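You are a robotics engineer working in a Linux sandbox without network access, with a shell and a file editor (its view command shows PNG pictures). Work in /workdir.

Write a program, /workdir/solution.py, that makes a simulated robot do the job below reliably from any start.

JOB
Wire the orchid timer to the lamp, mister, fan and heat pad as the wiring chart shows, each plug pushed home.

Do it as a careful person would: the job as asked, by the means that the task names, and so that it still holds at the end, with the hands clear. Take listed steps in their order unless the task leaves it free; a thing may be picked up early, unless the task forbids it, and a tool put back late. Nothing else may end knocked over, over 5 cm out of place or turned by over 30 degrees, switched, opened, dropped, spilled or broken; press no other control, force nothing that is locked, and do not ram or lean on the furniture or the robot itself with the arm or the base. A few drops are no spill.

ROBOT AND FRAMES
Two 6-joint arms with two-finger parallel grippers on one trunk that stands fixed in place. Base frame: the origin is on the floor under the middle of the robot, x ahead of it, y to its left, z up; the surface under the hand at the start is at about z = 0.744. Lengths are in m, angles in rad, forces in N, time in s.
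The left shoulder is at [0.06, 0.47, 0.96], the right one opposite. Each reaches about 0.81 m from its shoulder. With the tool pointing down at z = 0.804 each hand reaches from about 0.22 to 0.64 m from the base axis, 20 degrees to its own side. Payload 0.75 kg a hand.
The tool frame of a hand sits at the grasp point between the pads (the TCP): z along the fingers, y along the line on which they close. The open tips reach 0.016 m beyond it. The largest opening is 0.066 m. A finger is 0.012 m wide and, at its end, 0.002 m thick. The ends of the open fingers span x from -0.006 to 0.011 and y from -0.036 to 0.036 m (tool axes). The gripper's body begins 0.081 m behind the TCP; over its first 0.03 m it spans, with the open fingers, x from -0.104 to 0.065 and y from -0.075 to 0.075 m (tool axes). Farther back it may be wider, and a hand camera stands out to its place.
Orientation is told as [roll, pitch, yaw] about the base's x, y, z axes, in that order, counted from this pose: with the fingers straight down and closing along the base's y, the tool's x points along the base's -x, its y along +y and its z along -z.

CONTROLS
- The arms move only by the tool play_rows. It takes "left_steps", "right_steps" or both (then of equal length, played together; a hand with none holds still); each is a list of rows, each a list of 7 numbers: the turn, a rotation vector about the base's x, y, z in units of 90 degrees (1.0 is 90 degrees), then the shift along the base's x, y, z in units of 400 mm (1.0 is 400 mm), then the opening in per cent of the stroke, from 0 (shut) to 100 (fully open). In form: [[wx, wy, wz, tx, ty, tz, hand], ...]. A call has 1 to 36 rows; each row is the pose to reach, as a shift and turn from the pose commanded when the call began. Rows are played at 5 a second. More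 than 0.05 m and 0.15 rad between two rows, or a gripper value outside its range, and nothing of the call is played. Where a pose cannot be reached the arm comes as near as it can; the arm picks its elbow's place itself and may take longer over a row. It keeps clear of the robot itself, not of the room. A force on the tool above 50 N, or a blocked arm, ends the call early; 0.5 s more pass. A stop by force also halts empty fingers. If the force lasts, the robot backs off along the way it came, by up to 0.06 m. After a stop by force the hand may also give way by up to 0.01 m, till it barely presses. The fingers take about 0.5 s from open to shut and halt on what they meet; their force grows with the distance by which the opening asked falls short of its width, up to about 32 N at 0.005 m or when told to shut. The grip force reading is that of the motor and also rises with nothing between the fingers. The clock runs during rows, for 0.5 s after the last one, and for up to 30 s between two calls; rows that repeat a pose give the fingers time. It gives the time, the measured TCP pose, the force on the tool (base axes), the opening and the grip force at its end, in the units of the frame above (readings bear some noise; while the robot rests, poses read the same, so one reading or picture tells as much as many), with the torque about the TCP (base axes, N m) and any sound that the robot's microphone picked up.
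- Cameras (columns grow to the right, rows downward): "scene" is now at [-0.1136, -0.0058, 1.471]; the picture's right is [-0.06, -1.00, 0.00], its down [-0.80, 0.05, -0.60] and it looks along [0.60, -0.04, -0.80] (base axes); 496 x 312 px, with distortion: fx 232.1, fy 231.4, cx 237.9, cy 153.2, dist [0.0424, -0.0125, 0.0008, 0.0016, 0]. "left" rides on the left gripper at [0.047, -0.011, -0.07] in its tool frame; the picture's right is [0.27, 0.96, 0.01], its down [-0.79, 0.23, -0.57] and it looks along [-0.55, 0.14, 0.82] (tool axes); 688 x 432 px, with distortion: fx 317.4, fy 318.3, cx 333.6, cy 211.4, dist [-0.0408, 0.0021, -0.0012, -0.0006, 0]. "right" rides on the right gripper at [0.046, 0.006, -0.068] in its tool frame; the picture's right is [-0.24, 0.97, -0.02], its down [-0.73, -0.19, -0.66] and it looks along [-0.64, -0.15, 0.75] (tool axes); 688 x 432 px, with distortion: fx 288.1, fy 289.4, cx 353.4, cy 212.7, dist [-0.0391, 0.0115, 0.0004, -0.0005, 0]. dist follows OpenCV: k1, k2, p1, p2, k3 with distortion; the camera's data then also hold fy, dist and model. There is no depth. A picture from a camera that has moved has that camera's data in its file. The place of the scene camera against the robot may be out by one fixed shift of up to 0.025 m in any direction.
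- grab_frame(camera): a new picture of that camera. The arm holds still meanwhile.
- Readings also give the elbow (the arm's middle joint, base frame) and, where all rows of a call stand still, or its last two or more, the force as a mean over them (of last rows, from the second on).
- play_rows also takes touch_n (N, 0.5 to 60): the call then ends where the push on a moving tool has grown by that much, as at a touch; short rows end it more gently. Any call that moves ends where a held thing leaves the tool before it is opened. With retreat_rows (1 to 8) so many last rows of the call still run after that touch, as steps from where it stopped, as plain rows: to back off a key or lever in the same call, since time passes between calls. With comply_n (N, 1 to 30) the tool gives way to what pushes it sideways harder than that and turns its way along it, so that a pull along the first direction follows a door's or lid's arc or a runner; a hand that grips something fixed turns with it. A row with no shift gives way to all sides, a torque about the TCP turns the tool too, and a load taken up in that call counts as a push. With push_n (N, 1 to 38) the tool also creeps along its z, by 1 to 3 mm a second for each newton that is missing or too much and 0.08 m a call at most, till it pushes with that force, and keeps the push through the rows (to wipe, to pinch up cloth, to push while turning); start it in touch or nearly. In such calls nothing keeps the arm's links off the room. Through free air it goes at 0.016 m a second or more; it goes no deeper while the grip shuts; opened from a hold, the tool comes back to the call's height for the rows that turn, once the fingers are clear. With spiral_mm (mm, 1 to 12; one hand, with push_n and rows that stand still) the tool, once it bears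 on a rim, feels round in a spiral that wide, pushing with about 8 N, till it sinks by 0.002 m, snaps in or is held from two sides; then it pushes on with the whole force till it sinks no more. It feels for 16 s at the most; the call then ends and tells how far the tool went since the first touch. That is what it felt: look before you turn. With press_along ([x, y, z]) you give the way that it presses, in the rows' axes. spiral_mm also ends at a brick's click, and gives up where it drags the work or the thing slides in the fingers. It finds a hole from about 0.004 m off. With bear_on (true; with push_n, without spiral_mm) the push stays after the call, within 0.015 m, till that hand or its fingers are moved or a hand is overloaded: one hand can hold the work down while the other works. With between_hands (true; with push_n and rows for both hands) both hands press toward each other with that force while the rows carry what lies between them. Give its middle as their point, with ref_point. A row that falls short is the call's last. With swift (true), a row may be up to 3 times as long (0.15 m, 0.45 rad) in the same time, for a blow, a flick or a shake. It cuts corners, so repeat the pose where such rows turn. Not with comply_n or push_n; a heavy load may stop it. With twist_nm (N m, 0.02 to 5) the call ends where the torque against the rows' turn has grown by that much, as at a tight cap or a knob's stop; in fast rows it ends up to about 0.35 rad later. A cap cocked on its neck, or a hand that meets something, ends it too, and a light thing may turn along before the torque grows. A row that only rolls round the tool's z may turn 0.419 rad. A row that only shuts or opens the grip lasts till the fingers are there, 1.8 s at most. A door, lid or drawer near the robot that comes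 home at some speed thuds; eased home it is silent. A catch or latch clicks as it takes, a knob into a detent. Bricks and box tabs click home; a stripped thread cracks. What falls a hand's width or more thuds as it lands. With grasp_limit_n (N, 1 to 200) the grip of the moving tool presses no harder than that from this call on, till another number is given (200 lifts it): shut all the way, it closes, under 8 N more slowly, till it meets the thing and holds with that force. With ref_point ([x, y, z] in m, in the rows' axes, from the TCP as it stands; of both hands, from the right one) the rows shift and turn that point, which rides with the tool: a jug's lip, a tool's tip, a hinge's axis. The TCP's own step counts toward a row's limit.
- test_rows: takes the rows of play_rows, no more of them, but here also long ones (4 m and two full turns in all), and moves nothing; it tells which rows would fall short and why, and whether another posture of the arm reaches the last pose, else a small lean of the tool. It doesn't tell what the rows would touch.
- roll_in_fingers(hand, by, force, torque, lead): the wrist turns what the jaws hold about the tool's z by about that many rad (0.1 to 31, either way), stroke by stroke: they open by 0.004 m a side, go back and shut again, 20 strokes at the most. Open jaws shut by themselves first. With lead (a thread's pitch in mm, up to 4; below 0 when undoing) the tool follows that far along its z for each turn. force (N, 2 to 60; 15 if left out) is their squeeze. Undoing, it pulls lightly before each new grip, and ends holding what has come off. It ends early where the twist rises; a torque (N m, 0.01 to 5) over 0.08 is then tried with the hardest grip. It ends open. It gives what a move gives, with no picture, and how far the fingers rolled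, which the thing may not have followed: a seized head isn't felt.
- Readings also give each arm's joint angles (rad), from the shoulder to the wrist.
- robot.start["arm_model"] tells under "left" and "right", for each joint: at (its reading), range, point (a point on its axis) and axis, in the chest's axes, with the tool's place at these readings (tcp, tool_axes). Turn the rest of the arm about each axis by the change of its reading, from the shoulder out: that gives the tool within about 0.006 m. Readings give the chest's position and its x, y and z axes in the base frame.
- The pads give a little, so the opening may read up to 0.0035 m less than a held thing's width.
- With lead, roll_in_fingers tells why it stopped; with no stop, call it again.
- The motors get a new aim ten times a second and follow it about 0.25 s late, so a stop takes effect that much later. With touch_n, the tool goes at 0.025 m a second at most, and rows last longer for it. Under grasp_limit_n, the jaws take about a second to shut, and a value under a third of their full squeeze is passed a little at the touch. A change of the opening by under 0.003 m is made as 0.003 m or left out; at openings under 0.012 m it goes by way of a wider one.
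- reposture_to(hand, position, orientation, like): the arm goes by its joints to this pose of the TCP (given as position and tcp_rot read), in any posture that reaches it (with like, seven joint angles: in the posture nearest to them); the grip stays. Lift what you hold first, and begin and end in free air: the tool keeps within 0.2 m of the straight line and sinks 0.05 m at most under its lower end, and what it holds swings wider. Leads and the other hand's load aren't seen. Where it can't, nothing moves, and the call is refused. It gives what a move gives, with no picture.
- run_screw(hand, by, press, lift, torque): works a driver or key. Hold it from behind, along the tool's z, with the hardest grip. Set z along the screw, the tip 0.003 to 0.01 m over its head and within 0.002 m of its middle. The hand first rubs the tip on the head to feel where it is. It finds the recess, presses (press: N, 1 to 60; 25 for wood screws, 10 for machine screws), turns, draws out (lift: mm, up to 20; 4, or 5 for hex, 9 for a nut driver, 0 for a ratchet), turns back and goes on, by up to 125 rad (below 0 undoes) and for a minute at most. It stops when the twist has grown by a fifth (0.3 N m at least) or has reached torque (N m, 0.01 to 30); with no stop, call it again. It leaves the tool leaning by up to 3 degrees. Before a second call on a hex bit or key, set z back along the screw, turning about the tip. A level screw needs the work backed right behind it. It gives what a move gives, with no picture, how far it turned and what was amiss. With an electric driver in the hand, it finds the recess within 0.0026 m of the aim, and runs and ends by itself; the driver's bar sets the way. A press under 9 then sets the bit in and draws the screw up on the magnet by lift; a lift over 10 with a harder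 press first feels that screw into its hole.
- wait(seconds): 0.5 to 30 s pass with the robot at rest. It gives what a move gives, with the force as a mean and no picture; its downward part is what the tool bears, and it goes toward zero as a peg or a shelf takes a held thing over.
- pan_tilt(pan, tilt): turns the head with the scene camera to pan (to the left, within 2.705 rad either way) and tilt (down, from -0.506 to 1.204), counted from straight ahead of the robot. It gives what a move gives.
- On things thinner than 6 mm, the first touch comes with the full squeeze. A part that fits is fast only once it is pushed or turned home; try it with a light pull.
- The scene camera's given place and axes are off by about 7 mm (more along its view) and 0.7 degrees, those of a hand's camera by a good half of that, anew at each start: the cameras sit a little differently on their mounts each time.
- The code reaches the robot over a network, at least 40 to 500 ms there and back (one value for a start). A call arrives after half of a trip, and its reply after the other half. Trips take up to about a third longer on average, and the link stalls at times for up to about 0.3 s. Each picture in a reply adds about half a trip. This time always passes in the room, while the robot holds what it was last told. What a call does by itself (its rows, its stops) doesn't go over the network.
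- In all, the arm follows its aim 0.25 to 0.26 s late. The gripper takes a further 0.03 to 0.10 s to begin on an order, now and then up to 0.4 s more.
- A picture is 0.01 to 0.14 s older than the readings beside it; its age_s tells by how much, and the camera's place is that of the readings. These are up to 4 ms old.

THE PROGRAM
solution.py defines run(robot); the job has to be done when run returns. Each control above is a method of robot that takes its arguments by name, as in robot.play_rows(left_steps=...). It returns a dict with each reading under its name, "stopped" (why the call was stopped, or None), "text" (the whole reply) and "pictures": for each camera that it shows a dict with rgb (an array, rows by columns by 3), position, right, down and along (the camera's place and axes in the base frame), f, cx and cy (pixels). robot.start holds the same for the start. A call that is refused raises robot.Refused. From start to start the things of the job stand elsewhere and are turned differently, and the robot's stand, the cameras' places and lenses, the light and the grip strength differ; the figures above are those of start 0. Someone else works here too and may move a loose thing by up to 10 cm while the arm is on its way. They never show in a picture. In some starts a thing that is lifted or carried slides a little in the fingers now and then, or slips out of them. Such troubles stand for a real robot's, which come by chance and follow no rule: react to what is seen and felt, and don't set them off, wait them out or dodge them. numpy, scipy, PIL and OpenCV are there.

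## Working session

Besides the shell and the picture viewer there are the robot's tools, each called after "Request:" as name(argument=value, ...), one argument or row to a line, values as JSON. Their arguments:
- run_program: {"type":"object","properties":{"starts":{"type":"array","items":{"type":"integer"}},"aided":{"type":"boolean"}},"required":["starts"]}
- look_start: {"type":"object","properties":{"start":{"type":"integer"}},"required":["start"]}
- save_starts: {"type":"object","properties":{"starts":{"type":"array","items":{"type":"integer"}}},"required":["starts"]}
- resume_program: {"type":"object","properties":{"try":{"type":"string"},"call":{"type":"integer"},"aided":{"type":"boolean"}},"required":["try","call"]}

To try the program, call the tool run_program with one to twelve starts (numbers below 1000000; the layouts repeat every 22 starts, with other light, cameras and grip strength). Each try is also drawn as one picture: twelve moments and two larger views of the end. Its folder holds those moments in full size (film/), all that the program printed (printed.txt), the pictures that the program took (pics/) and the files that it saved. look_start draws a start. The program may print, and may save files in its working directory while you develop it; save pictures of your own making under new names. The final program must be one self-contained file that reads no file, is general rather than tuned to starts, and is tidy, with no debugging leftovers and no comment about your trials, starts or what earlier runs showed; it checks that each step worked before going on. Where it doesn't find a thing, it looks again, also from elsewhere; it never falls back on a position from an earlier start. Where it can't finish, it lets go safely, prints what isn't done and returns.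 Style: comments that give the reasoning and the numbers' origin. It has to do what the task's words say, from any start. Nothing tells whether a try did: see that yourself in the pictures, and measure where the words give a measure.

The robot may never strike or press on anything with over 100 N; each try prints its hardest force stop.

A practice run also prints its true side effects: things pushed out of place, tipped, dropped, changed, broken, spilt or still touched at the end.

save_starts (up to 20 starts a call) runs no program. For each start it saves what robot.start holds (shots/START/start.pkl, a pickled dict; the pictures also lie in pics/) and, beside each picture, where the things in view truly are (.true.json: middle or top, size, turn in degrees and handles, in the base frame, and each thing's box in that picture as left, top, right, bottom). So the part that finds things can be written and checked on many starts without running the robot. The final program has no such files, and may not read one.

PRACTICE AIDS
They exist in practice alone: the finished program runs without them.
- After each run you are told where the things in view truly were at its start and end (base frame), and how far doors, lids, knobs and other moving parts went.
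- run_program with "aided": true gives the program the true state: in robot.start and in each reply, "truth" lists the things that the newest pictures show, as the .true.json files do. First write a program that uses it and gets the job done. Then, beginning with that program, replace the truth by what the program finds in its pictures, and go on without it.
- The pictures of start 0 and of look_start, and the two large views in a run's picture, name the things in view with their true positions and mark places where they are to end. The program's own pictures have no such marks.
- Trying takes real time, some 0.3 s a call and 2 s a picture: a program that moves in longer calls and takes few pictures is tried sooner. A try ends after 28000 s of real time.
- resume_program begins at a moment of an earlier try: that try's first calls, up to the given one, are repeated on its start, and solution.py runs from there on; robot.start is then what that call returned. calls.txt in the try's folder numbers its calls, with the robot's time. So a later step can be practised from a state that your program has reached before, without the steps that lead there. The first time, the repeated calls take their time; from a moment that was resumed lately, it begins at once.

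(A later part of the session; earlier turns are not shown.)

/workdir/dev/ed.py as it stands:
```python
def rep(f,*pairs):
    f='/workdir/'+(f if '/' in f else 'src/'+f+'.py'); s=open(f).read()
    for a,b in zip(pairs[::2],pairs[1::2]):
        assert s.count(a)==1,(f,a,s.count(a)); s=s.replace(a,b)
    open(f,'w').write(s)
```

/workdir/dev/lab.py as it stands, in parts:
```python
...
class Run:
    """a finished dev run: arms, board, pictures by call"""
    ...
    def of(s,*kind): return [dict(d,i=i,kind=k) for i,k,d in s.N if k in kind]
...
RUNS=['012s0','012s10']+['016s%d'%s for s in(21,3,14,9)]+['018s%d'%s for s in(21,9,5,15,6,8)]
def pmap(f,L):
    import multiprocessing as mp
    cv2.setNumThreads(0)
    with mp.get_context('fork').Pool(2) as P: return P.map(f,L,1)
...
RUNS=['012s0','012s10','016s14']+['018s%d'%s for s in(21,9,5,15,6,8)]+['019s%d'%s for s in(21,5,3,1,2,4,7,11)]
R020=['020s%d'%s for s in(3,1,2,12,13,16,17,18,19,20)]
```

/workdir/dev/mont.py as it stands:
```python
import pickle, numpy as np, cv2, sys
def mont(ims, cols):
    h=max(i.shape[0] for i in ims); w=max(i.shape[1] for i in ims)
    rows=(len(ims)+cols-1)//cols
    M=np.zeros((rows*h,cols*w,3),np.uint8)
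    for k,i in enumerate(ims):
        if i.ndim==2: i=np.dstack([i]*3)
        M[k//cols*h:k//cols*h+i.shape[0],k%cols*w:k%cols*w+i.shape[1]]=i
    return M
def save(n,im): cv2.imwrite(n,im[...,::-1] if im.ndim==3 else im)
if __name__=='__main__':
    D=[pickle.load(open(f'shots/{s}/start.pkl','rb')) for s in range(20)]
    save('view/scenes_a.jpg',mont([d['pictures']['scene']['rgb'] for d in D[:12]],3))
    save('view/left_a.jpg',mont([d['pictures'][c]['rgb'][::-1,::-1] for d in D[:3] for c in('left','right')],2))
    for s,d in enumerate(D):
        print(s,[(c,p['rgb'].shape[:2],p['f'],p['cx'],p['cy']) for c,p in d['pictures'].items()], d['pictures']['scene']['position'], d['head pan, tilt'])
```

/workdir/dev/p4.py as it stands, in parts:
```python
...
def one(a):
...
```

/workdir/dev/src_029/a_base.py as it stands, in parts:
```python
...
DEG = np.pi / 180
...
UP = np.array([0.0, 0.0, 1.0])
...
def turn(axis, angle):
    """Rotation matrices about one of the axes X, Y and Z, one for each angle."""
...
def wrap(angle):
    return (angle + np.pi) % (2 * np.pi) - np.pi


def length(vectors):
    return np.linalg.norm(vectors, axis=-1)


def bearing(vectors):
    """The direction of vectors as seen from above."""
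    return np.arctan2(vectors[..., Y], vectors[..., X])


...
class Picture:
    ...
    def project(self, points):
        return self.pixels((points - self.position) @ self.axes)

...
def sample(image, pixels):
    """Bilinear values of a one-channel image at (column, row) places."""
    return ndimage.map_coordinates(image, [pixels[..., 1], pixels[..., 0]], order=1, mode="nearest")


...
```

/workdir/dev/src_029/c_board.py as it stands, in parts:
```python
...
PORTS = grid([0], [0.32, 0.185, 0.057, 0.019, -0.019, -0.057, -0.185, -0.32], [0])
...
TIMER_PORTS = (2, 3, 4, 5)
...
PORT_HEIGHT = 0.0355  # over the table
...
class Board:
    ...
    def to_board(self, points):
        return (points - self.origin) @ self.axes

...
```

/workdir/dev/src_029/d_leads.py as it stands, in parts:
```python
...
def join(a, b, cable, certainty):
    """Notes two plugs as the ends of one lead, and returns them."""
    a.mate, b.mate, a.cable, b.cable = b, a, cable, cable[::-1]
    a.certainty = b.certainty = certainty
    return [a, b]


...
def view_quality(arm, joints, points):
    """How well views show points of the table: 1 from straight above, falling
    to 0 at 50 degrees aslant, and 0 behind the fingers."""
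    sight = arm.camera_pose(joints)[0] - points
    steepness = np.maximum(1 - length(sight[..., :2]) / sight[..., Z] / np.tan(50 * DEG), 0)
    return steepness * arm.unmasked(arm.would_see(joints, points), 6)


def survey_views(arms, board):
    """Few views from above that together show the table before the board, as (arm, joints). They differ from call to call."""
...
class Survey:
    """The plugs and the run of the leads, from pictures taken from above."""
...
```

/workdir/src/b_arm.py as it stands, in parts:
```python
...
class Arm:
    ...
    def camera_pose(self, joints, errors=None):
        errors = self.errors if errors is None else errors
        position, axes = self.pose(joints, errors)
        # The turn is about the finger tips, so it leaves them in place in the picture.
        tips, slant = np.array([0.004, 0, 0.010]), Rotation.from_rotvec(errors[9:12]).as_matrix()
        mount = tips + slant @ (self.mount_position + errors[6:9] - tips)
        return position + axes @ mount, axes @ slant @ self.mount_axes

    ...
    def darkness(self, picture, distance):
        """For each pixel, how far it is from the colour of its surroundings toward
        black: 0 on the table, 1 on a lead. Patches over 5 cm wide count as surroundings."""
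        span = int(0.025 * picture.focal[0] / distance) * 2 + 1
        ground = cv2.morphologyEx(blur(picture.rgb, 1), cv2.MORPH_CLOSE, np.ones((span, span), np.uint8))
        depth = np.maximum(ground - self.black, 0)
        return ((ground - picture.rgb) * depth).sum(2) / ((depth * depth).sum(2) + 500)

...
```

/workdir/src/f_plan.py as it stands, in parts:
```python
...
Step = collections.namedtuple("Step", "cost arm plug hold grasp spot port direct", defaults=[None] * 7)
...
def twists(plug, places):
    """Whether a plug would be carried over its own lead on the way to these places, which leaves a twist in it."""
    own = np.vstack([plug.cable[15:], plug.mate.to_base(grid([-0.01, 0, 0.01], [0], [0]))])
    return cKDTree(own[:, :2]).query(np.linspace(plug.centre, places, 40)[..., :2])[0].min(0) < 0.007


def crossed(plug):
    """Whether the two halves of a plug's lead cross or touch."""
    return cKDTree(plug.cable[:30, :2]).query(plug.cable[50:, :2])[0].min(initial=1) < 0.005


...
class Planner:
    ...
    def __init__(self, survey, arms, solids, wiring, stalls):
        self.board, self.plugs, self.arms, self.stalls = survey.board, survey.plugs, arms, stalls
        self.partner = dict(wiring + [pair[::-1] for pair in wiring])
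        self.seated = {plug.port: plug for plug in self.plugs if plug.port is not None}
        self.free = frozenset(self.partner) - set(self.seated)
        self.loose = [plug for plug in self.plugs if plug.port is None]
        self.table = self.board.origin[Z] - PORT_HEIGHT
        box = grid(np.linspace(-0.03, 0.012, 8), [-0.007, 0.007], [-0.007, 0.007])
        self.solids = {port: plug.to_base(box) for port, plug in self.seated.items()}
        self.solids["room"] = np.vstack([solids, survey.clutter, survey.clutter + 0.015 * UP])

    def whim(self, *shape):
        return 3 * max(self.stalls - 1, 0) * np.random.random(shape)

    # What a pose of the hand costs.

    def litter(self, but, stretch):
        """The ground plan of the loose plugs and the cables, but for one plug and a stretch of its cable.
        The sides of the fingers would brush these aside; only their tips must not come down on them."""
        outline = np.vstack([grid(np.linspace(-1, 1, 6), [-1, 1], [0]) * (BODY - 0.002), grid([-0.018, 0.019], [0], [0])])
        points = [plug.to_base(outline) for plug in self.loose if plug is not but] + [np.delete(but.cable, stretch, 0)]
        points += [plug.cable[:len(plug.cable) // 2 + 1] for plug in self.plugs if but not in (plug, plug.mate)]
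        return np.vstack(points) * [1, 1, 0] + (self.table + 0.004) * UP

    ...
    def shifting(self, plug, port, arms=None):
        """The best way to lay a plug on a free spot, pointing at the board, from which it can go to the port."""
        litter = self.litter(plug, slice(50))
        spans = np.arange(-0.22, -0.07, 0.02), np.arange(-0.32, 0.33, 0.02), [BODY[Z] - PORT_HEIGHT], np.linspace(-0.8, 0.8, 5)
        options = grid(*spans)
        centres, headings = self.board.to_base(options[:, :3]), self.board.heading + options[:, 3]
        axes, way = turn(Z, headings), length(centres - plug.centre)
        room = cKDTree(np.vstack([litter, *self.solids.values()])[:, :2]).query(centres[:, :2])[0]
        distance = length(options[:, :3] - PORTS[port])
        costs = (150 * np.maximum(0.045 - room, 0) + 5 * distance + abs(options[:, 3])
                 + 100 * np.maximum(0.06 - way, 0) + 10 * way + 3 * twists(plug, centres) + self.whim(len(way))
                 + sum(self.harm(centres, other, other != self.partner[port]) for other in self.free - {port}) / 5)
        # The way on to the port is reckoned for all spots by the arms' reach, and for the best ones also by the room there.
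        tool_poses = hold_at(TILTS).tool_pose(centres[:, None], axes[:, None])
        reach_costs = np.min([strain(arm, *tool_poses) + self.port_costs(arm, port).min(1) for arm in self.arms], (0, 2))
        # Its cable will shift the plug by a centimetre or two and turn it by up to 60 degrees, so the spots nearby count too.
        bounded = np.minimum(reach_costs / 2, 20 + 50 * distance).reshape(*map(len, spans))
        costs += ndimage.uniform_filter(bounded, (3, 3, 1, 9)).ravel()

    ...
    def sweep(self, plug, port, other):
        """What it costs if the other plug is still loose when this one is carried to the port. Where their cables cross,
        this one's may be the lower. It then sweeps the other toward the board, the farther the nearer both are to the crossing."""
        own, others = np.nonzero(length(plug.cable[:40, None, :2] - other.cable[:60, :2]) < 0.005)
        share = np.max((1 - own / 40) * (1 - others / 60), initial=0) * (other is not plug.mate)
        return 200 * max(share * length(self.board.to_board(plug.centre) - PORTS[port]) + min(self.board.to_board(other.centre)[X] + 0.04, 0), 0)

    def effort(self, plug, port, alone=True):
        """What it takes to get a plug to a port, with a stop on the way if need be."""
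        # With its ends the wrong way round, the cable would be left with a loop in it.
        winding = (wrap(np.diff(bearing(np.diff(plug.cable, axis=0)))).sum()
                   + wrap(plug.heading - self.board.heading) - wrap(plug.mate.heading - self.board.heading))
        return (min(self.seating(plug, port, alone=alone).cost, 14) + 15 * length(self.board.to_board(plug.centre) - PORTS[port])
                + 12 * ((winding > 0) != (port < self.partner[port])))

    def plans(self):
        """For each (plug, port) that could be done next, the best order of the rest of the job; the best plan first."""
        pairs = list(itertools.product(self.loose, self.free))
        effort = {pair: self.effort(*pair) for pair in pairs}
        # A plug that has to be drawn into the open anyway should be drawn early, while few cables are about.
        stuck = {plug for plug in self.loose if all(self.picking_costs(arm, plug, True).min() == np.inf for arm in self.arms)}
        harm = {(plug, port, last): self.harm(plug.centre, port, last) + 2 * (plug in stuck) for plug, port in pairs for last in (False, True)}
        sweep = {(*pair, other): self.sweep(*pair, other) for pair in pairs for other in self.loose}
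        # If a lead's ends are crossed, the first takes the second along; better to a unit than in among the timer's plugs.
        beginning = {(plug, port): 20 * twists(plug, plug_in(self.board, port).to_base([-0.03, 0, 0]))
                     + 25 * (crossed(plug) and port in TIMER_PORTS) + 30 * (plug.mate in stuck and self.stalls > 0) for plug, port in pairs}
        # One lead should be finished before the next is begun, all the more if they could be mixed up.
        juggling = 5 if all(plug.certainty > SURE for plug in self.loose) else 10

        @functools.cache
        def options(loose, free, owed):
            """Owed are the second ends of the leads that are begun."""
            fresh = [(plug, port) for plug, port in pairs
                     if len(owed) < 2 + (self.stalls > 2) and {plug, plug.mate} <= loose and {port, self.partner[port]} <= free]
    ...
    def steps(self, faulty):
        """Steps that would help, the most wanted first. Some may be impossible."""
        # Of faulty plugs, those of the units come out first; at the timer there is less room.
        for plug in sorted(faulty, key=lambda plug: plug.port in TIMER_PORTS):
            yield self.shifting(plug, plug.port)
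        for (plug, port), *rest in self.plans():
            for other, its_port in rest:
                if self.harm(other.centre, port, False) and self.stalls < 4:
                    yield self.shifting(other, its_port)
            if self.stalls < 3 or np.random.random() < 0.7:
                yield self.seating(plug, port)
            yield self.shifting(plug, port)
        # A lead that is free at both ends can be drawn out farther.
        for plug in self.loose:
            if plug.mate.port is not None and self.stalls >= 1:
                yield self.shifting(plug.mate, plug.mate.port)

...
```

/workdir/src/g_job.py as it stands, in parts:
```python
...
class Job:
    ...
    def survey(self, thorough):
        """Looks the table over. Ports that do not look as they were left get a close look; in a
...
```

View /workdir/view/a.png

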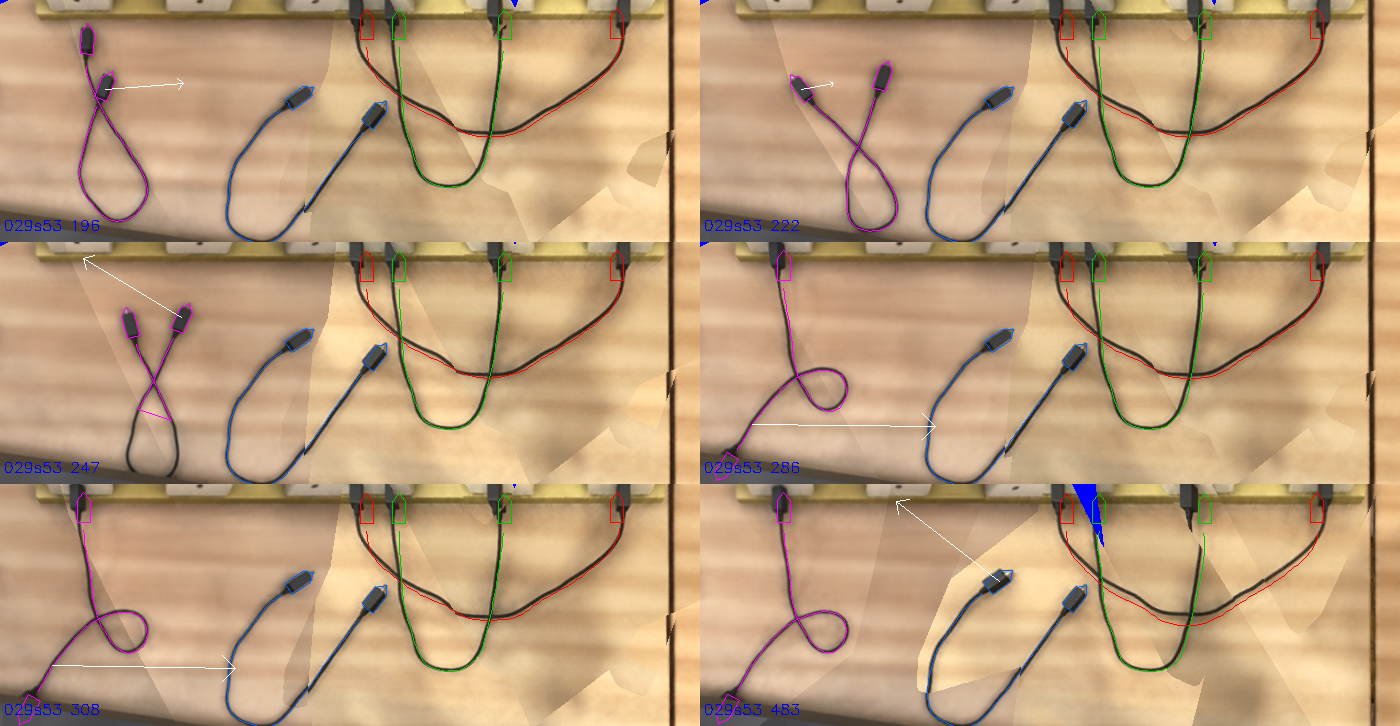

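```bash
cd /workdir; cat src/d_leads.py
```

```text
# ---------------------------------------------------------------- the leads

# A plug's frame: the origin in the middle of its square body, x toward the pin, z up.
# The sizes are nominal; the plugs grow and shrink with the timer.
BODY = np.array([0.013, 0.0066, 0.0066])  # half sizes
PIN_TIP, TAIL = 0.0226, -0.0226  # the ends of the pin and of the cable's sleeve
CABLE_LENGTH = 0.392  # from sleeve to sleeve, the same for all four leads
TABLE_EDGE = -0.325  # the near edge, in the board's x
SURE = 15  # a pairing with more certainty than this is not in doubt; a lead that lies apart has about 60
PLATFORM_EDGE = 0.14  # the front of the robot's own black platform, in the base's x


class Plug:
    """A plug that lies on the table or, if it has a port, sits in it."""

    def __init__(self, centre, heading, port=None, lean=0.0, pitch=0.0):
        self.centre, self.heading, self.port, self.lean, self.pitch = np.array(centre), heading, port, lean, pitch
        self.sight = UP  # the line along which it was seen; it may lie higher up on that
        self.doubt = 0.0  # how little it looks like a plug; infinite if only its cable tells of it
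        self.mate = None  # the plug at the other end of its lead
        self.certainty = 0.0  # by how much the leads would fit worse without that pairing
        self.cable = np.zeros((0, 3))  # points along the lead, from this end on

    @property
    def axes(self):
        return turn(Z, self.heading) @ turn(Y, self.pitch) @ turn(X, -self.lean)

    def to_base(self, local):
        return self.centre + np.asarray(local) @ self.axes.T

    def to_plug(self, points):
        return (points - self.centre) @ self.axes

    def rules_out(self, centres):
        """Whether a plug with its middle there would have to pass through this one."""
        return length(self.to_plug(centres)[..., :2] / [0.027, 0.0115]) < 1

    def clashes(self, other):
        """Whether the two are one and the same, or two readings of one dark shape."""
        return self.port == other.port and self.rules_out(other.centre) and other.rules_out(self.centre)


def plug_in(board, port, lean=0.0):
    """A plug that is home in this port."""
    return Plug(board.to_base(board.ports[port] - [BODY[X] * board.scale, 0, 0]), board.heading, port, lean)


def join(a, b, cable, certainty):
    """Notes two plugs as the ends of one lead, and returns them."""
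    a.mate, b.mate, a.cable, b.cable = b, a, cable, cable[::-1]
    a.certainty = b.certainty = certainty
    return [a, b]


def plug_cues(picture, dark, centres, axes, scale):
    """What speaks for a plug at each of these poses: the contrast across the body's whole outline, across
    its front, its rear and the sleeve's sides, and how dark and how uneven it is within the body."""
    def darkness(local):
        return np.clip(sample(dark, picture.project(centres[:, None] + local @ axes.transpose(0, 2, 1))), 0.15, 0.9)

    half, eye = BODY * scale, unapply(axes, picture.position - centres)[:, None]
    rim = np.vstack([np.roll(grid(spots, [-1, 1], [-1, 1]), axis, 1)
                     for axis, spots in enumerate([[-0.8, -0.27, 0.27, 0.8], [-0.7, 0.7], [-0.7, 0.7]])])
    outward = np.trunc(rim)
    # An edge is on the outline if just one of its faces is turned to the camera. Seen end on, it counts for little.
    weight = ((eye * outward > half).sum(-1) == 1) * length(eye * outward)
    contrast = darkness(rim * half - 0.0014 * outward) - darkness(rim * half + 0.0014 * outward)
    body = [np.average(contrast, 1, weight * part + 1e-9) for part in (1, outward[:, X] > 0, outward[:, X] < 0)]
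    sleeve = grid(np.linspace(TAIL + 0.005, TAIL - 0.007, 4), [0], [0]) * scale
    aside = 0.006 * np.cross(eye, [1, 0, 0]) / length(eye[..., 1:])[..., None]
    around = np.hstack([darkness(sleeve + aside), darkness(sleeve - aside), darkness(-sleeve[2:])])
    inside = darkness(grid([-0.6, 0, 0.6], [-0.4, 0.4], [0]) * half)
    return np.array(body + [darkness(sleeve).mean(1) - around.mean(1), inside.mean(1), inside.std(1)])


def plug_scores(picture, dark, centres, axes, scale):
    """How well a plug at each of these poses fits the picture."""
    outline, _, _, sleeve, inside, _ = plug_cues(picture, dark, centres, axes, scale)
    return 0.75 * outline + 0.25 * sleeve - np.maximum(0.7 - inside, 0)


def find_plugs(picture, dark, centres, scale):
    """What may be plugs in the picture, with their middles near the given points."""
    centres = centres[sample(dark, picture.project(centres)) > 0.5]
    headings = np.tile(np.arange(0, 360, 12) * DEG, len(centres))
    centres = np.repeat(centres, 30, 0)
    scores = plug_scores(picture, dark, centres, turn(Z, headings), scale)
    nudges = grid(*[np.linspace(-0.0018, 0.0018, 7)] * 2, [0], np.arange(-10, 11, 2) * DEG)
    found = []
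    while len(scores) and scores.max() > 0.17:
        tried = np.r_[centres[scores.argmax()], headings[scores.argmax()]] + nudges
        fine = plug_scores(picture, dark, tried[:, :3], turn(Z, tried[:, 3]), scale)
        plug = Plug(tried[fine.argmax(), :3], wrap(tried[fine.argmax(), 3]))
        plug.sight = (picture.position - plug.centre) / (picture.position - plug.centre)[Z]
        # Beside another cable it can be unclear which end is which; then both readings are kept.
        scores[plug.rules_out(centres) & ((np.cos(headings - plug.heading) > -0.7) | (scores < scores.max() - 0.08))] = 0
        colour = cv2.getRectSubPix(picture.rgb, (5, 5), tuple(picture.project(plug.centre))).mean((0, 1))
        # The log odds of a plug against a knot of cables or a shadow, by logistic regression on labelled pictures.
        odds = (plug_cues(picture, dark, plug.centre[None], plug.axes[None], scale)[:, 0] @ [12.2, 3.5, 8.9, 1.7, 9.5, -14.6]
                - 10 * np.ptp(colour) / (colour.max() + 10) - 13)
        plug.doubt = 4 * np.logaddexp(0, 1.5 - odds)
        if plug.doubt < 25:
            found.append(plug)
    return found


def view_quality(arm, joints, points):
    """How well views show points of the table: 1 from straight above, falling
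    to 0 at 50 degrees aslant, and 0 behind the fingers."""
    sight = arm.camera_pose(joints)[0] - points
    steepness = np.maximum(1 - length(sight[..., :2]) / sight[..., Z] / np.tan(50 * DEG), 0)
    return steepness * arm.unmasked(arm.would_see(joints, points), 6)


def survey_views(arms, board):
    """Few views from above that together show the table before the board, as (arm, joints). They differ from call to call."""
    cells = board.to_base(grid(np.arange(-0.36, -0.015, 0.02), np.arange(-0.48, 0.49, 0.02), [-PORT_HEIGHT]))
    views, qualities = [], []
    for arm in arms:
        options = grid(np.array([-60, -30, 0, 30, 60]) * DEG, np.array([-30, -15, 0]) * DEG,
                       np.array([0, 15, 30]) * DEG * arm.side, [0.24, 0.32, 0.40],
                       np.arange(-0.05, 0.5, 0.1) * arm.side, [board.origin[Z] + 0.31])
        axes = hand_axes(*options[:, :3].T)
        position = np.random.normal(options[:, 3:], [0.01, 0.02, 0]) - axes @ arm.mount_position
        joints = arm.joints_for(position, axes)
        joints = joints[comfortable(joints) & board.well_clear(position, axes)]
        views += [(arm, posture) for posture in joints]
        qualities.append(np.minimum(view_quality(arm, joints[:, None], cells) / 0.3, 1))
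    qualities = np.vstack(qualities)
    chosen, covered = [], np.zeros(len(cells))
    while True:
        gains = np.maximum(qualities - covered, 0).sum(1)
        if gains.max() < 3:
            return [views[i] for i in sorted(chosen)]
        chosen.append(gains.argmax())
        covered = np.maximum(covered, qualities[chosen[-1]])


def first_few(keys, count):
    """The indices, in order, of the first few rows of each kind; rows are of a kind if they round alike."""
    kinds = np.round(keys).astype(np.int64) @ 4096 ** np.arange(keys.shape[1])
    order = np.argsort(kinds, kind="stable")
    rank = np.arange(len(kinds)) - np.searchsorted(kinds[order], kinds[order])
    return np.sort(order[rank < count])


class Survey:
    """The plugs and the run of the leads, from pictures taken from above."""

    CELL, LEVEL, STEP = 0.0015, 0.003, 0.005
    CORNER = np.array([-0.40, -0.54, -PORT_HEIGHT - 0.003])  # of the mapped space, in the board's frame
    SHAPE = (15, 290, 720)  # levels, and cells along the board's x and y

    def __init__(self, board, views):
        self.board, self.plugs = board, []
        self.cells = board.to_base(self.CORNER + self.CELL * grid(range(self.SHAPE[1]), range(self.SHAPE[2]), [0]))
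        self.cells = self.cells.reshape(self.SHAPE[1:] + (3,))
        self.pictures = [picture for _, picture in views]
        self.darks = [arm.darkness(picture, 0.35) for arm, picture in views]
        self.qualities = np.array([view_quality(arm, picture.joints, self.cells) for arm, picture in views], np.float32)
        self.dark = self.fill_space()
        self.clutter = self.other_things()

    def fill_space(self):
        """Darkness in the space over the table. A cable that hangs in the air shows
        at different places in different views; they agree at its true height."""
        total, weight = np.zeros(self.SHAPE, np.float32), np.zeros(self.SHAPE, np.float32)
        for picture, dark, quality in zip(self.pictures, self.darks, self.qualities):
            flat = np.dstack([np.clip(sample(dark, picture.project(self.cells)), 0, 1) * quality ** 2, quality ** 2])
            x, y, z = self.board.to_board(picture.position) - self.CORNER
            for level in range(self.SHAPE[0]):
                # Seen from the camera, a higher level is the lowest one shrunk about the point under it.
                shrink = level * self.LEVEL / z
                change = np.array([[1 - shrink, 0, shrink * y / self.CELL], [0, 1 - shrink, shrink * x / self.CELL]])
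                lifted = cv2.warpAffine(flat, change, self.SHAPE[:0:-1])
                total[level] += lifted[..., 0]
                weight[level] += lifted[..., 1]
        # Over the table's edge and under the robot's platform a cable may or may not be.
        unknown = (self.board.to_board(self.cells)[..., X] < TABLE_EDGE) | (self.cells[..., X] < PLATFORM_EDGE + 0.01) | (weight[2] < 1e-6)
        dark = total / np.maximum(weight, 1e-6)
        dark[:, unknown] = np.outer(np.arange(self.SHAPE[0]) == 2, np.clip(dark[2, unknown], 0.6, 0.75))
        return dark

    def shows(self, plug):
        """Whether it is dark where this plug should be."""
        points = self.board.to_board(plug.to_base(grid([0.004, -0.004, -0.011], [0], [0])))
        x, y, z = np.round((points - self.CORNER) / [self.CELL, self.CELL, self.LEVEL]).astype(int).T
        return self.dark[z, x, y].min() > 0.55

    def loose_plugs(self, seated):
        """What may be plugs on the table, the likeliest first. Each is judged in the best view of it."""
        found = []
        best_view = ndimage.minimum_filter(self.qualities, (1, 25, 25)) + 0.01 * self.qualities
        best_view = np.where(best_view.max(0) > 0, best_view.argmax(0), -1)
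        depth = self.board.to_board(self.cells)[..., X]
        table = (depth > TABLE_EDGE) & (depth < 0) & (self.cells[..., X] > PLATFORM_EDGE + 0.04)
        middles = self.cells + (0.003 + BODY[Z]) * UP
        known = np.reshape([plug.to_base(grid(np.linspace(TAIL, BODY[X], 8), [0], [0])) for plug in seated], (-1, 3))
        for index, (picture, dark) in enumerate(zip(self.pictures, self.darks)):
            thick = ndimage.distance_transform_edt(sample(dark, picture.project(middles)) > 0.5) * self.CELL > 0.0044
            places = middles[thick & (best_view == index) & table]
            found += [plug for plug in find_plugs(picture, dark, places, self.board.scale)
                      if np.all(length(picture.project(plug.centre) - picture.project(known)) > 8)]
        plugs = []
        for plug in sorted(found, key=lambda plug: plug.doubt):
            if not any(other.rules_out(plug.centre) and np.cos(other.heading - plug.heading) > -0.5 for other in plugs):
                plugs.append(plug)
        return plugs

    def other_things(self):
        """Points of whatever is much redder or greener than the table."""
        cells, best = self.cells[::3, ::3] + 0.015 * UP, self.qualities[:, ::3, ::3]
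        depth = self.board.to_board(cells)[..., X]
        odd = np.zeros(cells.shape[:2], bool)
        for index, picture in enumerate(self.pictures):
            red, green, _ = np.log(blur(picture.rgb, 1.5) + 25).transpose(2, 0, 1)
            hue = sample(red - green, picture.project(cells))
            table = (best[index] > 0) & (depth > TABLE_EDGE) & (depth < -0.02)
            odd |= table & (best.argmax(0) == index) & (abs(hue - np.median(hue[table])) > 0.45)
        return cells[odd]

    def discount(self, lines):
        """Dims dark lines that are accounted for, so that a cable is traced across them, but not along them."""
        for picture, dark in zip(self.pictures, self.darks):
            pixels = [picture.project(line).round().astype(np.int32) for line in lines]
            np.minimum(dark, cv2.polylines(np.ones(dark.shape), pixels, False, 0.5, 7), out=dark)
        self.dark = self.fill_space()

    def trace(self, plug, ends):
        """Follows the cable from a plug along all smooth dark ways at once.
        Returns {end: (cost, points)} for the best way to each of the ends that is reached,
        and under None the best way of a cable's length, wherever it ends."""
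        turns, climbs = grid(np.arange(-4, 5) * 0.075, [-1, 0, 1]).T
        cell = np.array([self.CELL, self.CELL, self.LEVEL])
        others = [other for other in ends if other is not plug]
        tails = self.board.to_board(np.array([end.to_base([TAIL * self.board.scale, 0, 0]) for end in [plug] + others]))
        arrivals = np.array([other.heading for other in others]) - self.board.heading
        points, heading, cost = tails[:1], np.array([plug.heading - self.board.heading + np.pi]), np.zeros(1)
        history, ways = [(points, [0])], {}

        def way_to(state):
            way = []
            for earlier, parents in reversed(history):
                way.append(earlier[state])
                state = parents[state]
            return self.board.to_base(way[::-1])

        for step in range(1, int(1.06 * CABLE_LENGTH / self.STEP)):
            parent = np.repeat(np.arange(len(cost)), len(turns))
            heading = (heading[:, None] + turns).ravel()
            points = points[parent] + np.c_[self.STEP * np.cos(heading), self.STEP * np.sin(heading),
                                            self.LEVEL * np.tile(climbs, len(cost))]
            index = (points - self.CORNER) / cell
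            dark = ndimage.map_coordinates(self.dark, index.T[[Z, X, Y]], order=1)
            cost = (cost[:, None] + 12 * turns ** 2 + 0.15 * abs(climbs)).ravel() + 6 * np.maximum(0.9 - dark, 0) ** 2
            # Keep the cheapest of like states, and a few states at each place, so that side branches live on.
            keep = np.argsort(cost)[:np.count_nonzero(cost < cost.min() + 14)]
            keep = keep[first_few(np.c_[index[keep], heading[keep] / 0.1], 1)]
            keep = keep[first_few(np.c_[points[keep, :2] / 0.008, heading[keep] / 0.6], 10)][:1500]
            points, heading, cost = points[keep], heading[keep], cost[keep]
            history.append((points, parent[keep]))
            if step == round(CABLE_LENGTH / self.STEP):
                ways[None] = cost[0], way_to(0)
            if step * self.STEP < 0.9 * CABLE_LENGTH:
                continue
            rest = unapply(turn(Z, heading)[:, None], tails[1:] - points[:, None])
            total = (cost[:, None] + (rest[..., Y] / 0.003) ** 2 + 4 * wrap(arrivals - heading[:, None]) ** 2
                     + 0.15 * abs(rest[..., Z]) / self.LEVEL + ((step * self.STEP + rest[..., X] - CABLE_LENGTH) / 0.005) ** 2)
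            total[length(rest[..., :2]) > 0.006] = np.inf
            for other, state, least in zip(others, total.argmin(0), total.min(0)):
                if least < ways.get(other, [np.inf])[0]:
                    ways[other] = least, way_to(state)
        return ways

    def match(self, ends, known):
        """Pairs these ends so that their cables fit best. A pair whose cable cannot be followed
        counts only if it is known from before, or if it is left over to make the fourth lead."""
        ways = {plug: self.trace(plug, ends) for plug in ends}
        leads = []
        for a, b in itertools.combinations(ends, 2):
            forth, back = ways[a].get(b, (np.inf, None)), ways[b].get(a, (np.inf, None))
            cost, cable = forth if forth[0] <= back[0] else (back[0], back[1][::-1])
            before = known.get((a, b), 0)
            # A lead is believed if it costs under 70; a plain one costs about 10.
            guessed = cost > 58 and not before
            if cost > 70:
                cable = np.vstack([ways[a][None][1][:20], ways[b][None][1][20::-1]])
            gain = 70 - min(cost, 58 - 0.6 * before) - a.doubt - b.doubt + before / 2
            if gain > 6 * guessed and length(cable[0] - cable[-1]) < CABLE_LENGTH and not a.clashes(b):
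                leads.append((guessed, gain, a, b, cable))
        leads.sort(key=lambda lead: lead[0])
        missing, choices = (len(PORTS) - len(self.plugs)) // 2, [(0, [], set())]
        for index, (guessed, gain, a, b, _) in enumerate(leads):
            rivals = {plug for plug in ends for end in (a, b) if end.clashes(plug)}
            choices += [(total + gain, chosen + [index], used | rivals) for total, chosen, used in choices
                        if guessed * (missing - 1) <= len(chosen) < missing and not used & {a, b}]
        most, best, _ = max(choices, key=lambda choice: choice[0])
        for index in best:
            *_, a, b, cable = leads[index]
            margin, before = most - max(total for total, chosen, _ in choices if index not in chosen), known.get((a, b), 0)
            self.plugs += join(a, b, cable, max(margin - before, min(margin, before)))
            a.cost = b.cost = 70 - leads[index][1] + before / 2  #DEV

    def pair_up(self, seated, earlier):
        """Finds the loose plugs, settles which plugs share a lead, and drops what turns out to be
        no plug. Pairs among the earlier plugs that still lie where they did keep their certainty."""
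        ends = (seated + self.loose_plugs(seated))[:14]
        self.found = list(ends)  #DEV
        same = {plug: old for plug in ends for old in earlier if plug.port == old.port
                and length(plug.centre - old.centre) < 0.01 and abs(wrap(plug.heading - old.heading)) < 25 * DEG}
        known = {(a, b): min(same[a].certainty, 30) for a, b in itertools.combinations(same, 2) if same[a].mate is same[b]}
        # The board's front edge is a dark line, too.
        self.discount([self.board.to_base(grid([-0.011], np.linspace(-0.38, 0.38, 40), [z])) for z in (-0.035, -0.028, -0.021, -0.014)])
        # Wired leads are taken off the map first; that leaves fewer crossings at which to go astray.
        for a, b in known:
            cost, cable = self.trace(a, [b]).get(b, (np.inf, None)) if b in seated and known[a, b] > SURE else (np.inf, None)
            if cost < 40:
                self.plugs += join(a, b, cable, 30)
                a.cost = b.cost = cost  #DEV
        self.discount([plug.cable for plug in self.plugs])
        self.match([plug for plug in ends if not plug.mate], known)
        # Where a lead's other end is hidden, the cable's length tells about where it is.
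        for plug in ends:
            if (plug in seated or (plug.doubt < 7 and len(self.plugs) < len(PORTS))) and not any(map(plug.clashes, self.plugs)):
                self.discount([other.cable for other in self.plugs])
                cable = self.trace(plug, [])[None][1]
                along = (cable[-1] - cable[-4]) * [1, 1, 0]
                hidden = Plug(cable[-1] - TAIL * along / length(along), bearing(along))
                hidden.doubt = np.inf
                self.plugs += join(plug, hidden, cable, 0.0)
```

```bash
cd /workdir && cat > dev/x1.py <<'E'
exec(open('dev/lab.py').read())
def crossing(a,b,own):
    D=length(a[:,None,:2]-b[:,:2])
    if own: D[np.tril_indices(len(a),15)]=1
    i,j=np.unravel_index(D.argmin(),D.shape); return (i,j) if D.min()<.004 else None
ALL=RUNS+R020+['029s%d'%s for s in(45,57,62,44,50,52,53,63)]
ims=[]
for run in ALL:
    try: r=Run(run)
    except Exception as e: continue
    S=r.of('survey')
    if not S: continue
    t=[]
    for d in S[:1]:
        P=d['plugs']; L=[p for j,p in enumerate(P) if p[3] is not None and p[3]>j]
        t+=['self%s/%d'%(tuple(map(int,c)),len(p[5])) for p in L if (c:=crossing(p[5],p[5],1))]
        t+=['x%s'%(tuple(map(int,c)),) for p,q in itertools.combinations(L,2) if (c:=crossing(p[5],q[5],0))]
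    print(run,len(r.of('step')),*t,end=' | ')
E
python3 dev/x1.py
```

```text
012s0 0 | 012s10 0 | 016s14 8 self(5, 79)/80 | 018s21 19 x(4, 24) x(65, 35) | 018s9 8 | 018s5 15 x(46, 61) | 018s15 8 x(4, 18) | 018s6 10 | 018s8 10 x(59, 3) | 019s21 10 x(75, 24) x(64, 43) | 019s5 10 x(60, 31) | 019s3 35 | 019s1 19 x(57, 52) x(30, 76) | 019s2 13 x(23, 54) | 019s4 8 x(32, 61) | 019s7 8 | 019s11 9 | 020s3 10 | 020s1 7 x(2, 30) x(53, 58) | 020s2 9 x(23, 54) | 020s12 8 x(36, 46) | 020s13 11 x(67, 9) | 020s16 9 x(28, 29) x(42, 52) | 020s17 9 | 020s18 7 self(9, 65)/79 x(23, 22) | 020s19 8 x(15, 11) | 020s20 8 x(9, 47) | 029s45 11 x(59, 64) x(17, 26) | 029s57 8 x(58, 66) | 029s62 8 self(10, 65)/80 x(23, 21) | 029s44 9 | 029s50 10 | 029s52 11 x(74, 21) | 029s53 14 self(10, 77)/78 | 029s63 20 x(65, 16) | 
```

```bash
cd /workdir && sed -n '1,/^ALL/p' dev/x1.py > dev/x2.py && cat >> dev/x2.py <<'E'
def heights(S,cable,idx):
    """per-point height and its weight"""
    P=cable[idx].copy(); P[:,2]=S.board.origin[2]-PORT_HEIGHT+.004
    T=cable[np.minimum(idx+1,len(cable)-1)]-cable[np.maximum(idx-1,0)]; N=np.cross(UP,T); N/=length(N)[:,None]
    d=np.arange(-.006,.0061,.0005); O=[];K=[];W=[]
    for (a,p),dark in zip(S.V,S.darks):
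        w=np.maximum(sample(dark,p.project(P[:,None]+d[:,None]*N[:,None]))-.4,0)+1e-9
        O.append(w@d/w.sum(1)); s=p.position-P; K.append((s*N).sum(1)/s[:,2]); W.append((view_quality(a,p.joints,P)>0)*(w[:,[0,-1]].max(1)<.05)*(w.max(1)>.2)+1e-9)
    O,K,W=map(np.array,(O,K,W)); K=K-np.average(K,0,W); info=(W*K*K).sum(0)
    return .004-(W*K*O).sum(0)/info,info
def f(run):
    r=Run(run); out=[]
    for d in r.of('survey')[:8]:
        P=d['plugs']; L=[p for j,p in enumerate(P) if p[3]>j and (p[2] is None or P[p[3]][2] is None)]
        C=[(p[5],q[5],c,p is q) for p,q in itertools.combinations_with_replacement(L,2) if (c:=crossing(p[5],q[5],p is q))]
        if not C: continue
        S=Survey.__new__(Survey); S.board=r.b; S.V=[(r.A[n],r.pic(c)) for n,c in d['views']]; S.darks=[a.darkness(p,.35) for a,p in S.V]
        for a,b,(i,j),own in C:
            H=[]
            for c,k in((a,i),(b,j)):
                idx=np.arange(max(k-5,0),min(k+6,len(c))); h,w=heights(S,c,idx); H.append((round(bearing(c[idx[-1]]-c[idx[0]])/DEG%180),np.average(h,0,w)*1e3,np.sqrt(w.sum())))
            H.sort(); out.append('%s %d %s%s %d:%.1f(%.1f) %d:%.1f(%.1f)'%(run,d['i'],'self' if own else '',(r.b.to_board(a[i])[:2]*100).round().astype(int),*H[0],*H[1]))
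    return out
if __name__=='__main__':
  for o in pmap(f,['029s53','029s62','020s18','020s16','029s57']): print('\n'.join(o[:12]))
E
python3 dev/x2.py
```

```text
029s53 53 self[-11  30] 36:7.4(0.1) 170:4.3(0.0)
029s53 89 self[-11  30] 36:6.6(0.1) 168:4.3(0.0)
029s53 124 self[-11  30] 36:11.3(0.1) 169:4.6(0.0)
029s53 163 self[-11  30] 35:9.6(0.1) 169:4.6(0.0)
029s53 196 self[-11  30] 36:7.0(0.1) 170:4.3(0.0)
029s53 222 self[-15  23] 54:7.6(0.9) 166:5.3(2.5)
029s53 247 self[-15  24] 36:4.8(1.3) 162:4.7(2.1)
029s53 286 self[-14  30] 31:3.5(0.0) 125:6.8(0.0)
029s62 53 [-22  -9] 8:5.5(0.4) 9:5.7(0.5)
029s62 53 self[-17  -8] 15:8.0(0.5) 153:4.5(0.6)
029s62 91 [-23  -9] 6:5.8(0.3) 12:5.8(0.5)
029s62 91 self[-17  -7] 17:7.9(0.5) 151:4.3(0.6)
029s62 128 [-21  -9] 6:6.6(0.2) 11:7.4(0.4)
029s62 128 self[-17  -7] 15:8.3(0.6) 152:4.9(0.7)
029s62 164 [-22  -9] 7:7.0(0.5) 9:6.9(0.3)
029s62 164 self[-17  -8] 16:8.6(0.6) 154:5.5(0.7)
029s62 201 [-21  -9] 5:6.0(0.4) 10:6.1(0.3)
029s62 201 self[-17  -7] 15:7.2(0.6) 152:4.2(0.6)
029s62 237 [-18  -9] 19:5.7(0.5) 175:4.4(0.5)
020s18 53 [-23  -9] 7:2.4(0.6) 9:4.1(0.0)
020s18 53 self[-16  -7] 14:5.6(2.0) 154:1.8(2.2)
020s18 88 [-21  -9] 0:2.5(0.4) 14:5.3(0.7)
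020s18 88 self[-16  -8] 14:6.4(1.3) 154:1.7(1.5)
020s18 125 [-23  -9] 6:4.2(1.2) 7:4.3(1.1)
020s18 125 self[-16  -8] 15:5.9(1.3) 153:3.5(2.2)
020s18 160 [-23  -9] 6:4.1(0.7) 9:3.4(0.8)
020s18 160 self[-17  -8] 16:6.6(1.3) 151:2.3(2.0)
020s18 196 [-23 -10] 5:4.4(0.4) 9:3.3(0.0)
020s18 196 self[-17  -8] 14:5.5(1.7) 152:2.2(2.3)
020s18 234 self[-10  -1] 24:-0.1(0.3) 161:3.8(0.9)
020s18 255 self[-9 -1] 175:4.7(1.1) 180:4.7(0.0)
020s16 53 [-22 -17] 24:3.6(1.0) 28:3.2(1.3)
020s16 53 [-25  17] 53:2.0(0.8) 150:6.1(1.4)
020s16 92 [-18 -15] 40:3.4(2.1) 129:6.2(1.1)
020s16 92 [-16  17] 26:7.8(0.5) 167:5.2(0.5)
020s16 131 [-14 -18] 8:4.5(0.7) 151:5.5(0.0)
020s16 131 [-16  17] 26:7.7(0.5) 167:4.1(0.5)
020s16 158 [-22  -6] 62:3.7(0.0) 65:3.9(0.0)
020s16 158 [-16  17] 25:6.4(0.5) 166:3.8(0.4)
020s16 197 [-16  17] 24:4.9(0.6) 168:3.2(0.5)
020s16 235 [-25  17] 55:1.7(0.7) 151:5.4(1.5)
020s16 269 [-16  16] 14:4.1(0.7) 15:4.4(0.6)
020s16 304 [-20  12] 41:2.8(0.5) 70:7.0(0.4)
029s57 53 [-15  12] 38:6.3(1.4) 151:2.7(3.1)
029s57 92 [-13 -19] 131:4.5(0.2) 174:5.4(0.0)
029s57 92 [-15  12] 39:5.4(1.6) 150:2.6(2.6)
029s57 133 [-15  12] 39:5.5(1.3) 149:2.8(2.5)
029s57 175 [-12  15] 60:5.9(1.0) 126:1.8(0.4)
029s57 216 [-19  21] 49:6.6(1.0) 154:2.6(1.8)
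029s57 258 [-22  14] 90:7.4(0.6) 124:2.8(0.9)
```

```bash
cd /workdir && cat > /tmp/e.py <<'E'
exec(open('dev/ed.py').read())
rep('d_leads','''        qualities.append(np.minimum(view_quality(arm, joints[:, None], cells) / 0.3, 1))
''','''        quality = np.minimum(view_quality(arm, joints[:, None], cells) / 0.3, 1)
        # Heights show only where the table is seen both from the left and from the right.
        aside = arm.camera_pose(joints)[0][:, None, Y] - cells[:, Y]
        qualities.append(np.hstack([quality] + [0.1 * quality * middle * (side * aside > 0.03) for side in (1, -1)]))
''','''    views, qualities = [], []
    for arm in arms:
''','''    middle = np.all(abs(board.to_board(cells)[:, :2] - [-0.15, 0]) < [0.1, 0.37], 1)
    views, qualities = [], []
    for arm in arms:
''','''    def match(self, ends, known):''','''    def height(self, cable, index):
        """The height of a cable about one of its points, from where its middle shows in the
        different views, and how far that may be off. It tells which strand is on top at a crossing."""
        points = cable[max(index - 5, 0):index + 6]
        across = np.cross(UP, np.gradient(points, axis=0))
        across /= length(across)[:, None]
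        steps, (x, y) = np.linspace(-0.006, 0.006, 25), (self.board.to_board(points) - self.CORNER)[:, :2].T / self.CELL
        offsets, slants, weights = [], [], []
        for picture, dark, quality in zip(self.pictures, self.darks, self.qualities):
            profiles = np.maximum(sample(dark, picture.project(points[:, None] + steps[:, None] * across[:, None])) - 0.4, 1e-9)
            sight = picture.position - points
            offsets.append(profiles @ steps / profiles.sum(1))
            slants.append((sight * across).sum(1) / sight[:, Z])
            alone = (profiles.max(1) > 0.2) & (profiles[:, [0, -1]].max(1) < 0.05)
            weights.append(alone * (sample(quality, np.c_[y, x]) > 0) + 1e-9)
        slants = slants - np.average(slants, 0, weights)
        worth = (weights * slants ** 2).sum()
        # A middle is found to about a millimetre, the calibration's errors included.
        return (weights * slants * (slants * points[:, Z] - offsets)).sum() / worth, 0.001 / np.sqrt(min(8 * worth, 1))

    def match(self, ends, known):''')
rep('f_plan','''def crossed(plug):
    """Whether the two halves of a plug's lead cross or touch."""
    return cKDTree(plug.cable[:30, :2]).query(plug.cable[50:, :2])[0].min(initial=1) < 0.005
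''','''def loop(plug):
    """Where a plug's lead crosses or touches itself, as two indices into its cable; None if it does not."""
    apart = length(plug.cable[:, None, :2] - plug.cable[:, :2]) + np.tri(len(plug.cable), k=15)
    return np.unravel_index(apart.argmin(), apart.shape) if apart.min() < 0.005 else None


def turning(cable):
    """By how much a stretch of cable turns to the left, all in all."""
    return wrap(np.diff(bearing(np.diff(cable, axis=0)))).sum()
''','''        self.board, self.plugs, self.arms, self.stalls = survey.board, survey.plugs, arms, stalls
''','''        self.survey, self.board, self.plugs, self.arms, self.stalls = survey, survey.board, survey.plugs, arms, stalls
''','''    # What a pose of the hand costs.
''','''    # How the cables lie.

    @functools.lru_cache(64)
    def over(self, plug, index, other, other_index):
        """How likely it is that the plug's cable is the upper one where it meets the other's; that lies 4 mm higher."""
        (height, error), (other_height, other_error) = self.survey.height(plug.cable, index), self.survey.height(other.cable, other_index)
        return (1 + np.tanh(0.002 * (height - other_height) / (error ** 2 + other_error ** 2))) / 2

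    def upper_end(self, plug):
        """Whether the plug's lead crosses itself with this end on top."""
        return bool(loop(plug)) and self.over(plug, loop(plug)[0], plug, loop(plug)[1]) > 0.85

    def tangling(self, plug, places):
        """What it costs in loops and twists to lay the plug at these places."""
        if not self.upper_end(plug):
            return (3 + 12 * self.upper_end(plug.mate)) * twists(plug, places)
        # The loop opens when the upper end is lifted back to its own side of the lower one.
        ring = plug.cable[slice(*loop(plug))]
        aside = (places - plug.mate.centre) @ turn(Z, bearing(plug.mate.centre - ring[len(ring) // 2]))[:, Y]
        return 200 * np.clip(0.06 - np.sign(turning(ring)) * aside, 0, 0.1)

    # What a pose of the hand costs.
''','''10 * way + 3 * twists(plug, centres) + self.whim''','''10 * way + self.tangling(plug, centres) + self.whim''',
'''        """What it costs if the other plug is still loose when this one is carried to the port. Where their cables cross,
        this one's may be the lower. It then sweeps the other toward the board, the farther the nearer both are to the crossing."""
        own, others = np.nonzero(length(plug.cable[:40, None, :2] - other.cable[:60, :2]) < 0.005)
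        share = np.max((1 - own / 40) * (1 - others / 60), initial=0) * (other is not plug.mate)
        return 200 * max(share * length(self.board.to_board(plug.centre) - PORTS[port]) + min(self.board.to_board(other.centre)[X] + 0.04, 0), 0)
''','''        """What it costs if the other plug is still loose when this one is carried to the port. A cable that lies under
        another sweeps that toward the board, the farther the nearer both plugs are to the crossing."""
        own, others = np.nonzero(length(plug.cable[:40, None, :2] - other.cable[:60, :2]) < 0.005)
        if other in (plug, plug.mate) or not len(own):
            return 0
        shares = (1 - own / 40) * (1 - others / 60)
        way, room = shares.max() * length(self.board.to_board(plug.centre) - PORTS[port]), -0.04 - self.board.to_board(other.centre)[X]
        under = 1 - self.over(plug, own[shares.argmax()], other, others[shares.argmax()])
        return (0.3 + 1.4 * under) * (200 * max(way - max(room, 0), 0) + 40 * way)
''','''        winding = (wrap(np.diff(bearing(np.diff(plug.cable, axis=0)))).sum()
                   + wrap(plug.heading - self.board.heading) - wrap(plug.mate.heading - self.board.heading))
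''','''        winding = turning(plug.cable) + wrap(plug.heading - self.board.heading) - wrap(plug.mate.heading - self.board.heading)
''','25 * (crossed(plug) and port in TIMER_PORTS)','25 * (bool(loop(plug)) and port in TIMER_PORTS)',
'''        for (plug, port), *rest in self.plans():
''','''        plans = self.plans()
        # Loops are opened early, while there is room.
        for plug, port in plans[0] if plans and self.stalls < 1.5 else ():
            if self.upper_end(plug):
                step = self.shifting(plug, port)
                yield step if step.cost < np.inf and self.tangling(plug, step.spot.centre) < 8 else Step(np.inf)
        for (plug, port), *rest in plans:
''')
E
python3 /tmp/e.py; cat dev/p4.py; cat > /tmp/a.py <<'E'
exec(open('dev/lab.py').read())
for run in ('029s53','029s63','029s52','029s57'):
    r=Run(run); print(run,len(r.of('survey')[0]['views']),[len(survey_views(r.arms,r.b)) for _ in range(4)])
E
python3 /tmp/a.py
```

```text
exec(open('dev/lab.py').read())
# what the present planner does on as-run surveys: run:call,call
def one(a):
    run,i=a; r=Run(run); S,P=asrun(r,i); b=r.b; d=[d for d in r.of('survey') if d['i']<=i][-1]; S.V=[(r.A[n],r.pic(c)) for n,c in d['views']]
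    k=.0012; im=ortho(S,k,(.02,-.27),(.42,-.42)); px=lambda P:((np.array([.42,.02])-b.to_board(P)[...,1::-1])/k).round().astype(np.int32); T=lambda P:tuple(map(int,px(P)))
    for p in S.plugs: cv2.polylines(im,[px(p.cable)],False,(0,200,0))
    try: s=P.next_step(P.miswired())
    except Trouble as t: print(run,i,t); return im
    cv2.arrowedLine(im,T(s.grasp.centre),T(b.to_base(b.ports[s.port]) if s.direct else s.spot.centre),(255,255,255))
    for e in(s.grasp,s.spot): cv2.line(im,T(e.centre),T(e.to_base([.02,0,0])),(255,0,0),2)
    cv2.putText(im,'%s %d %s %.1f '%(run,i,s.arm.name,s.cost)+str([p for _,p in P.plans()[0]]),(3,230),0,.5,(0,0,255)); return im
save('view/a.png',mont(pmap(one,[(a.split(':')[0],int(i)) for a in sys.argv[1:] for i in a.split(':')[1].split(',')]),2))Traceback (most recent call last):
  File "/tmp/a.py", line 3, in <module>
    r=Run(run); print(run,len(r.of('survey')[0]['views']),[len(survey_views(r.arms,r.b)) for _ in range(4)])
                                                               ~~~~~~~~~~~~^^^^^^^^^^^^
  File "/workdir/src/d_leads.py", line 137, in survey_views
    gains = np.maximum(qualities - covered, 0).sum(1)
                       ~~~~~~~~~~^~~~~~~~~
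ValueError: operands could not be broadcast together with shapes (545,2646) (882,) 
```

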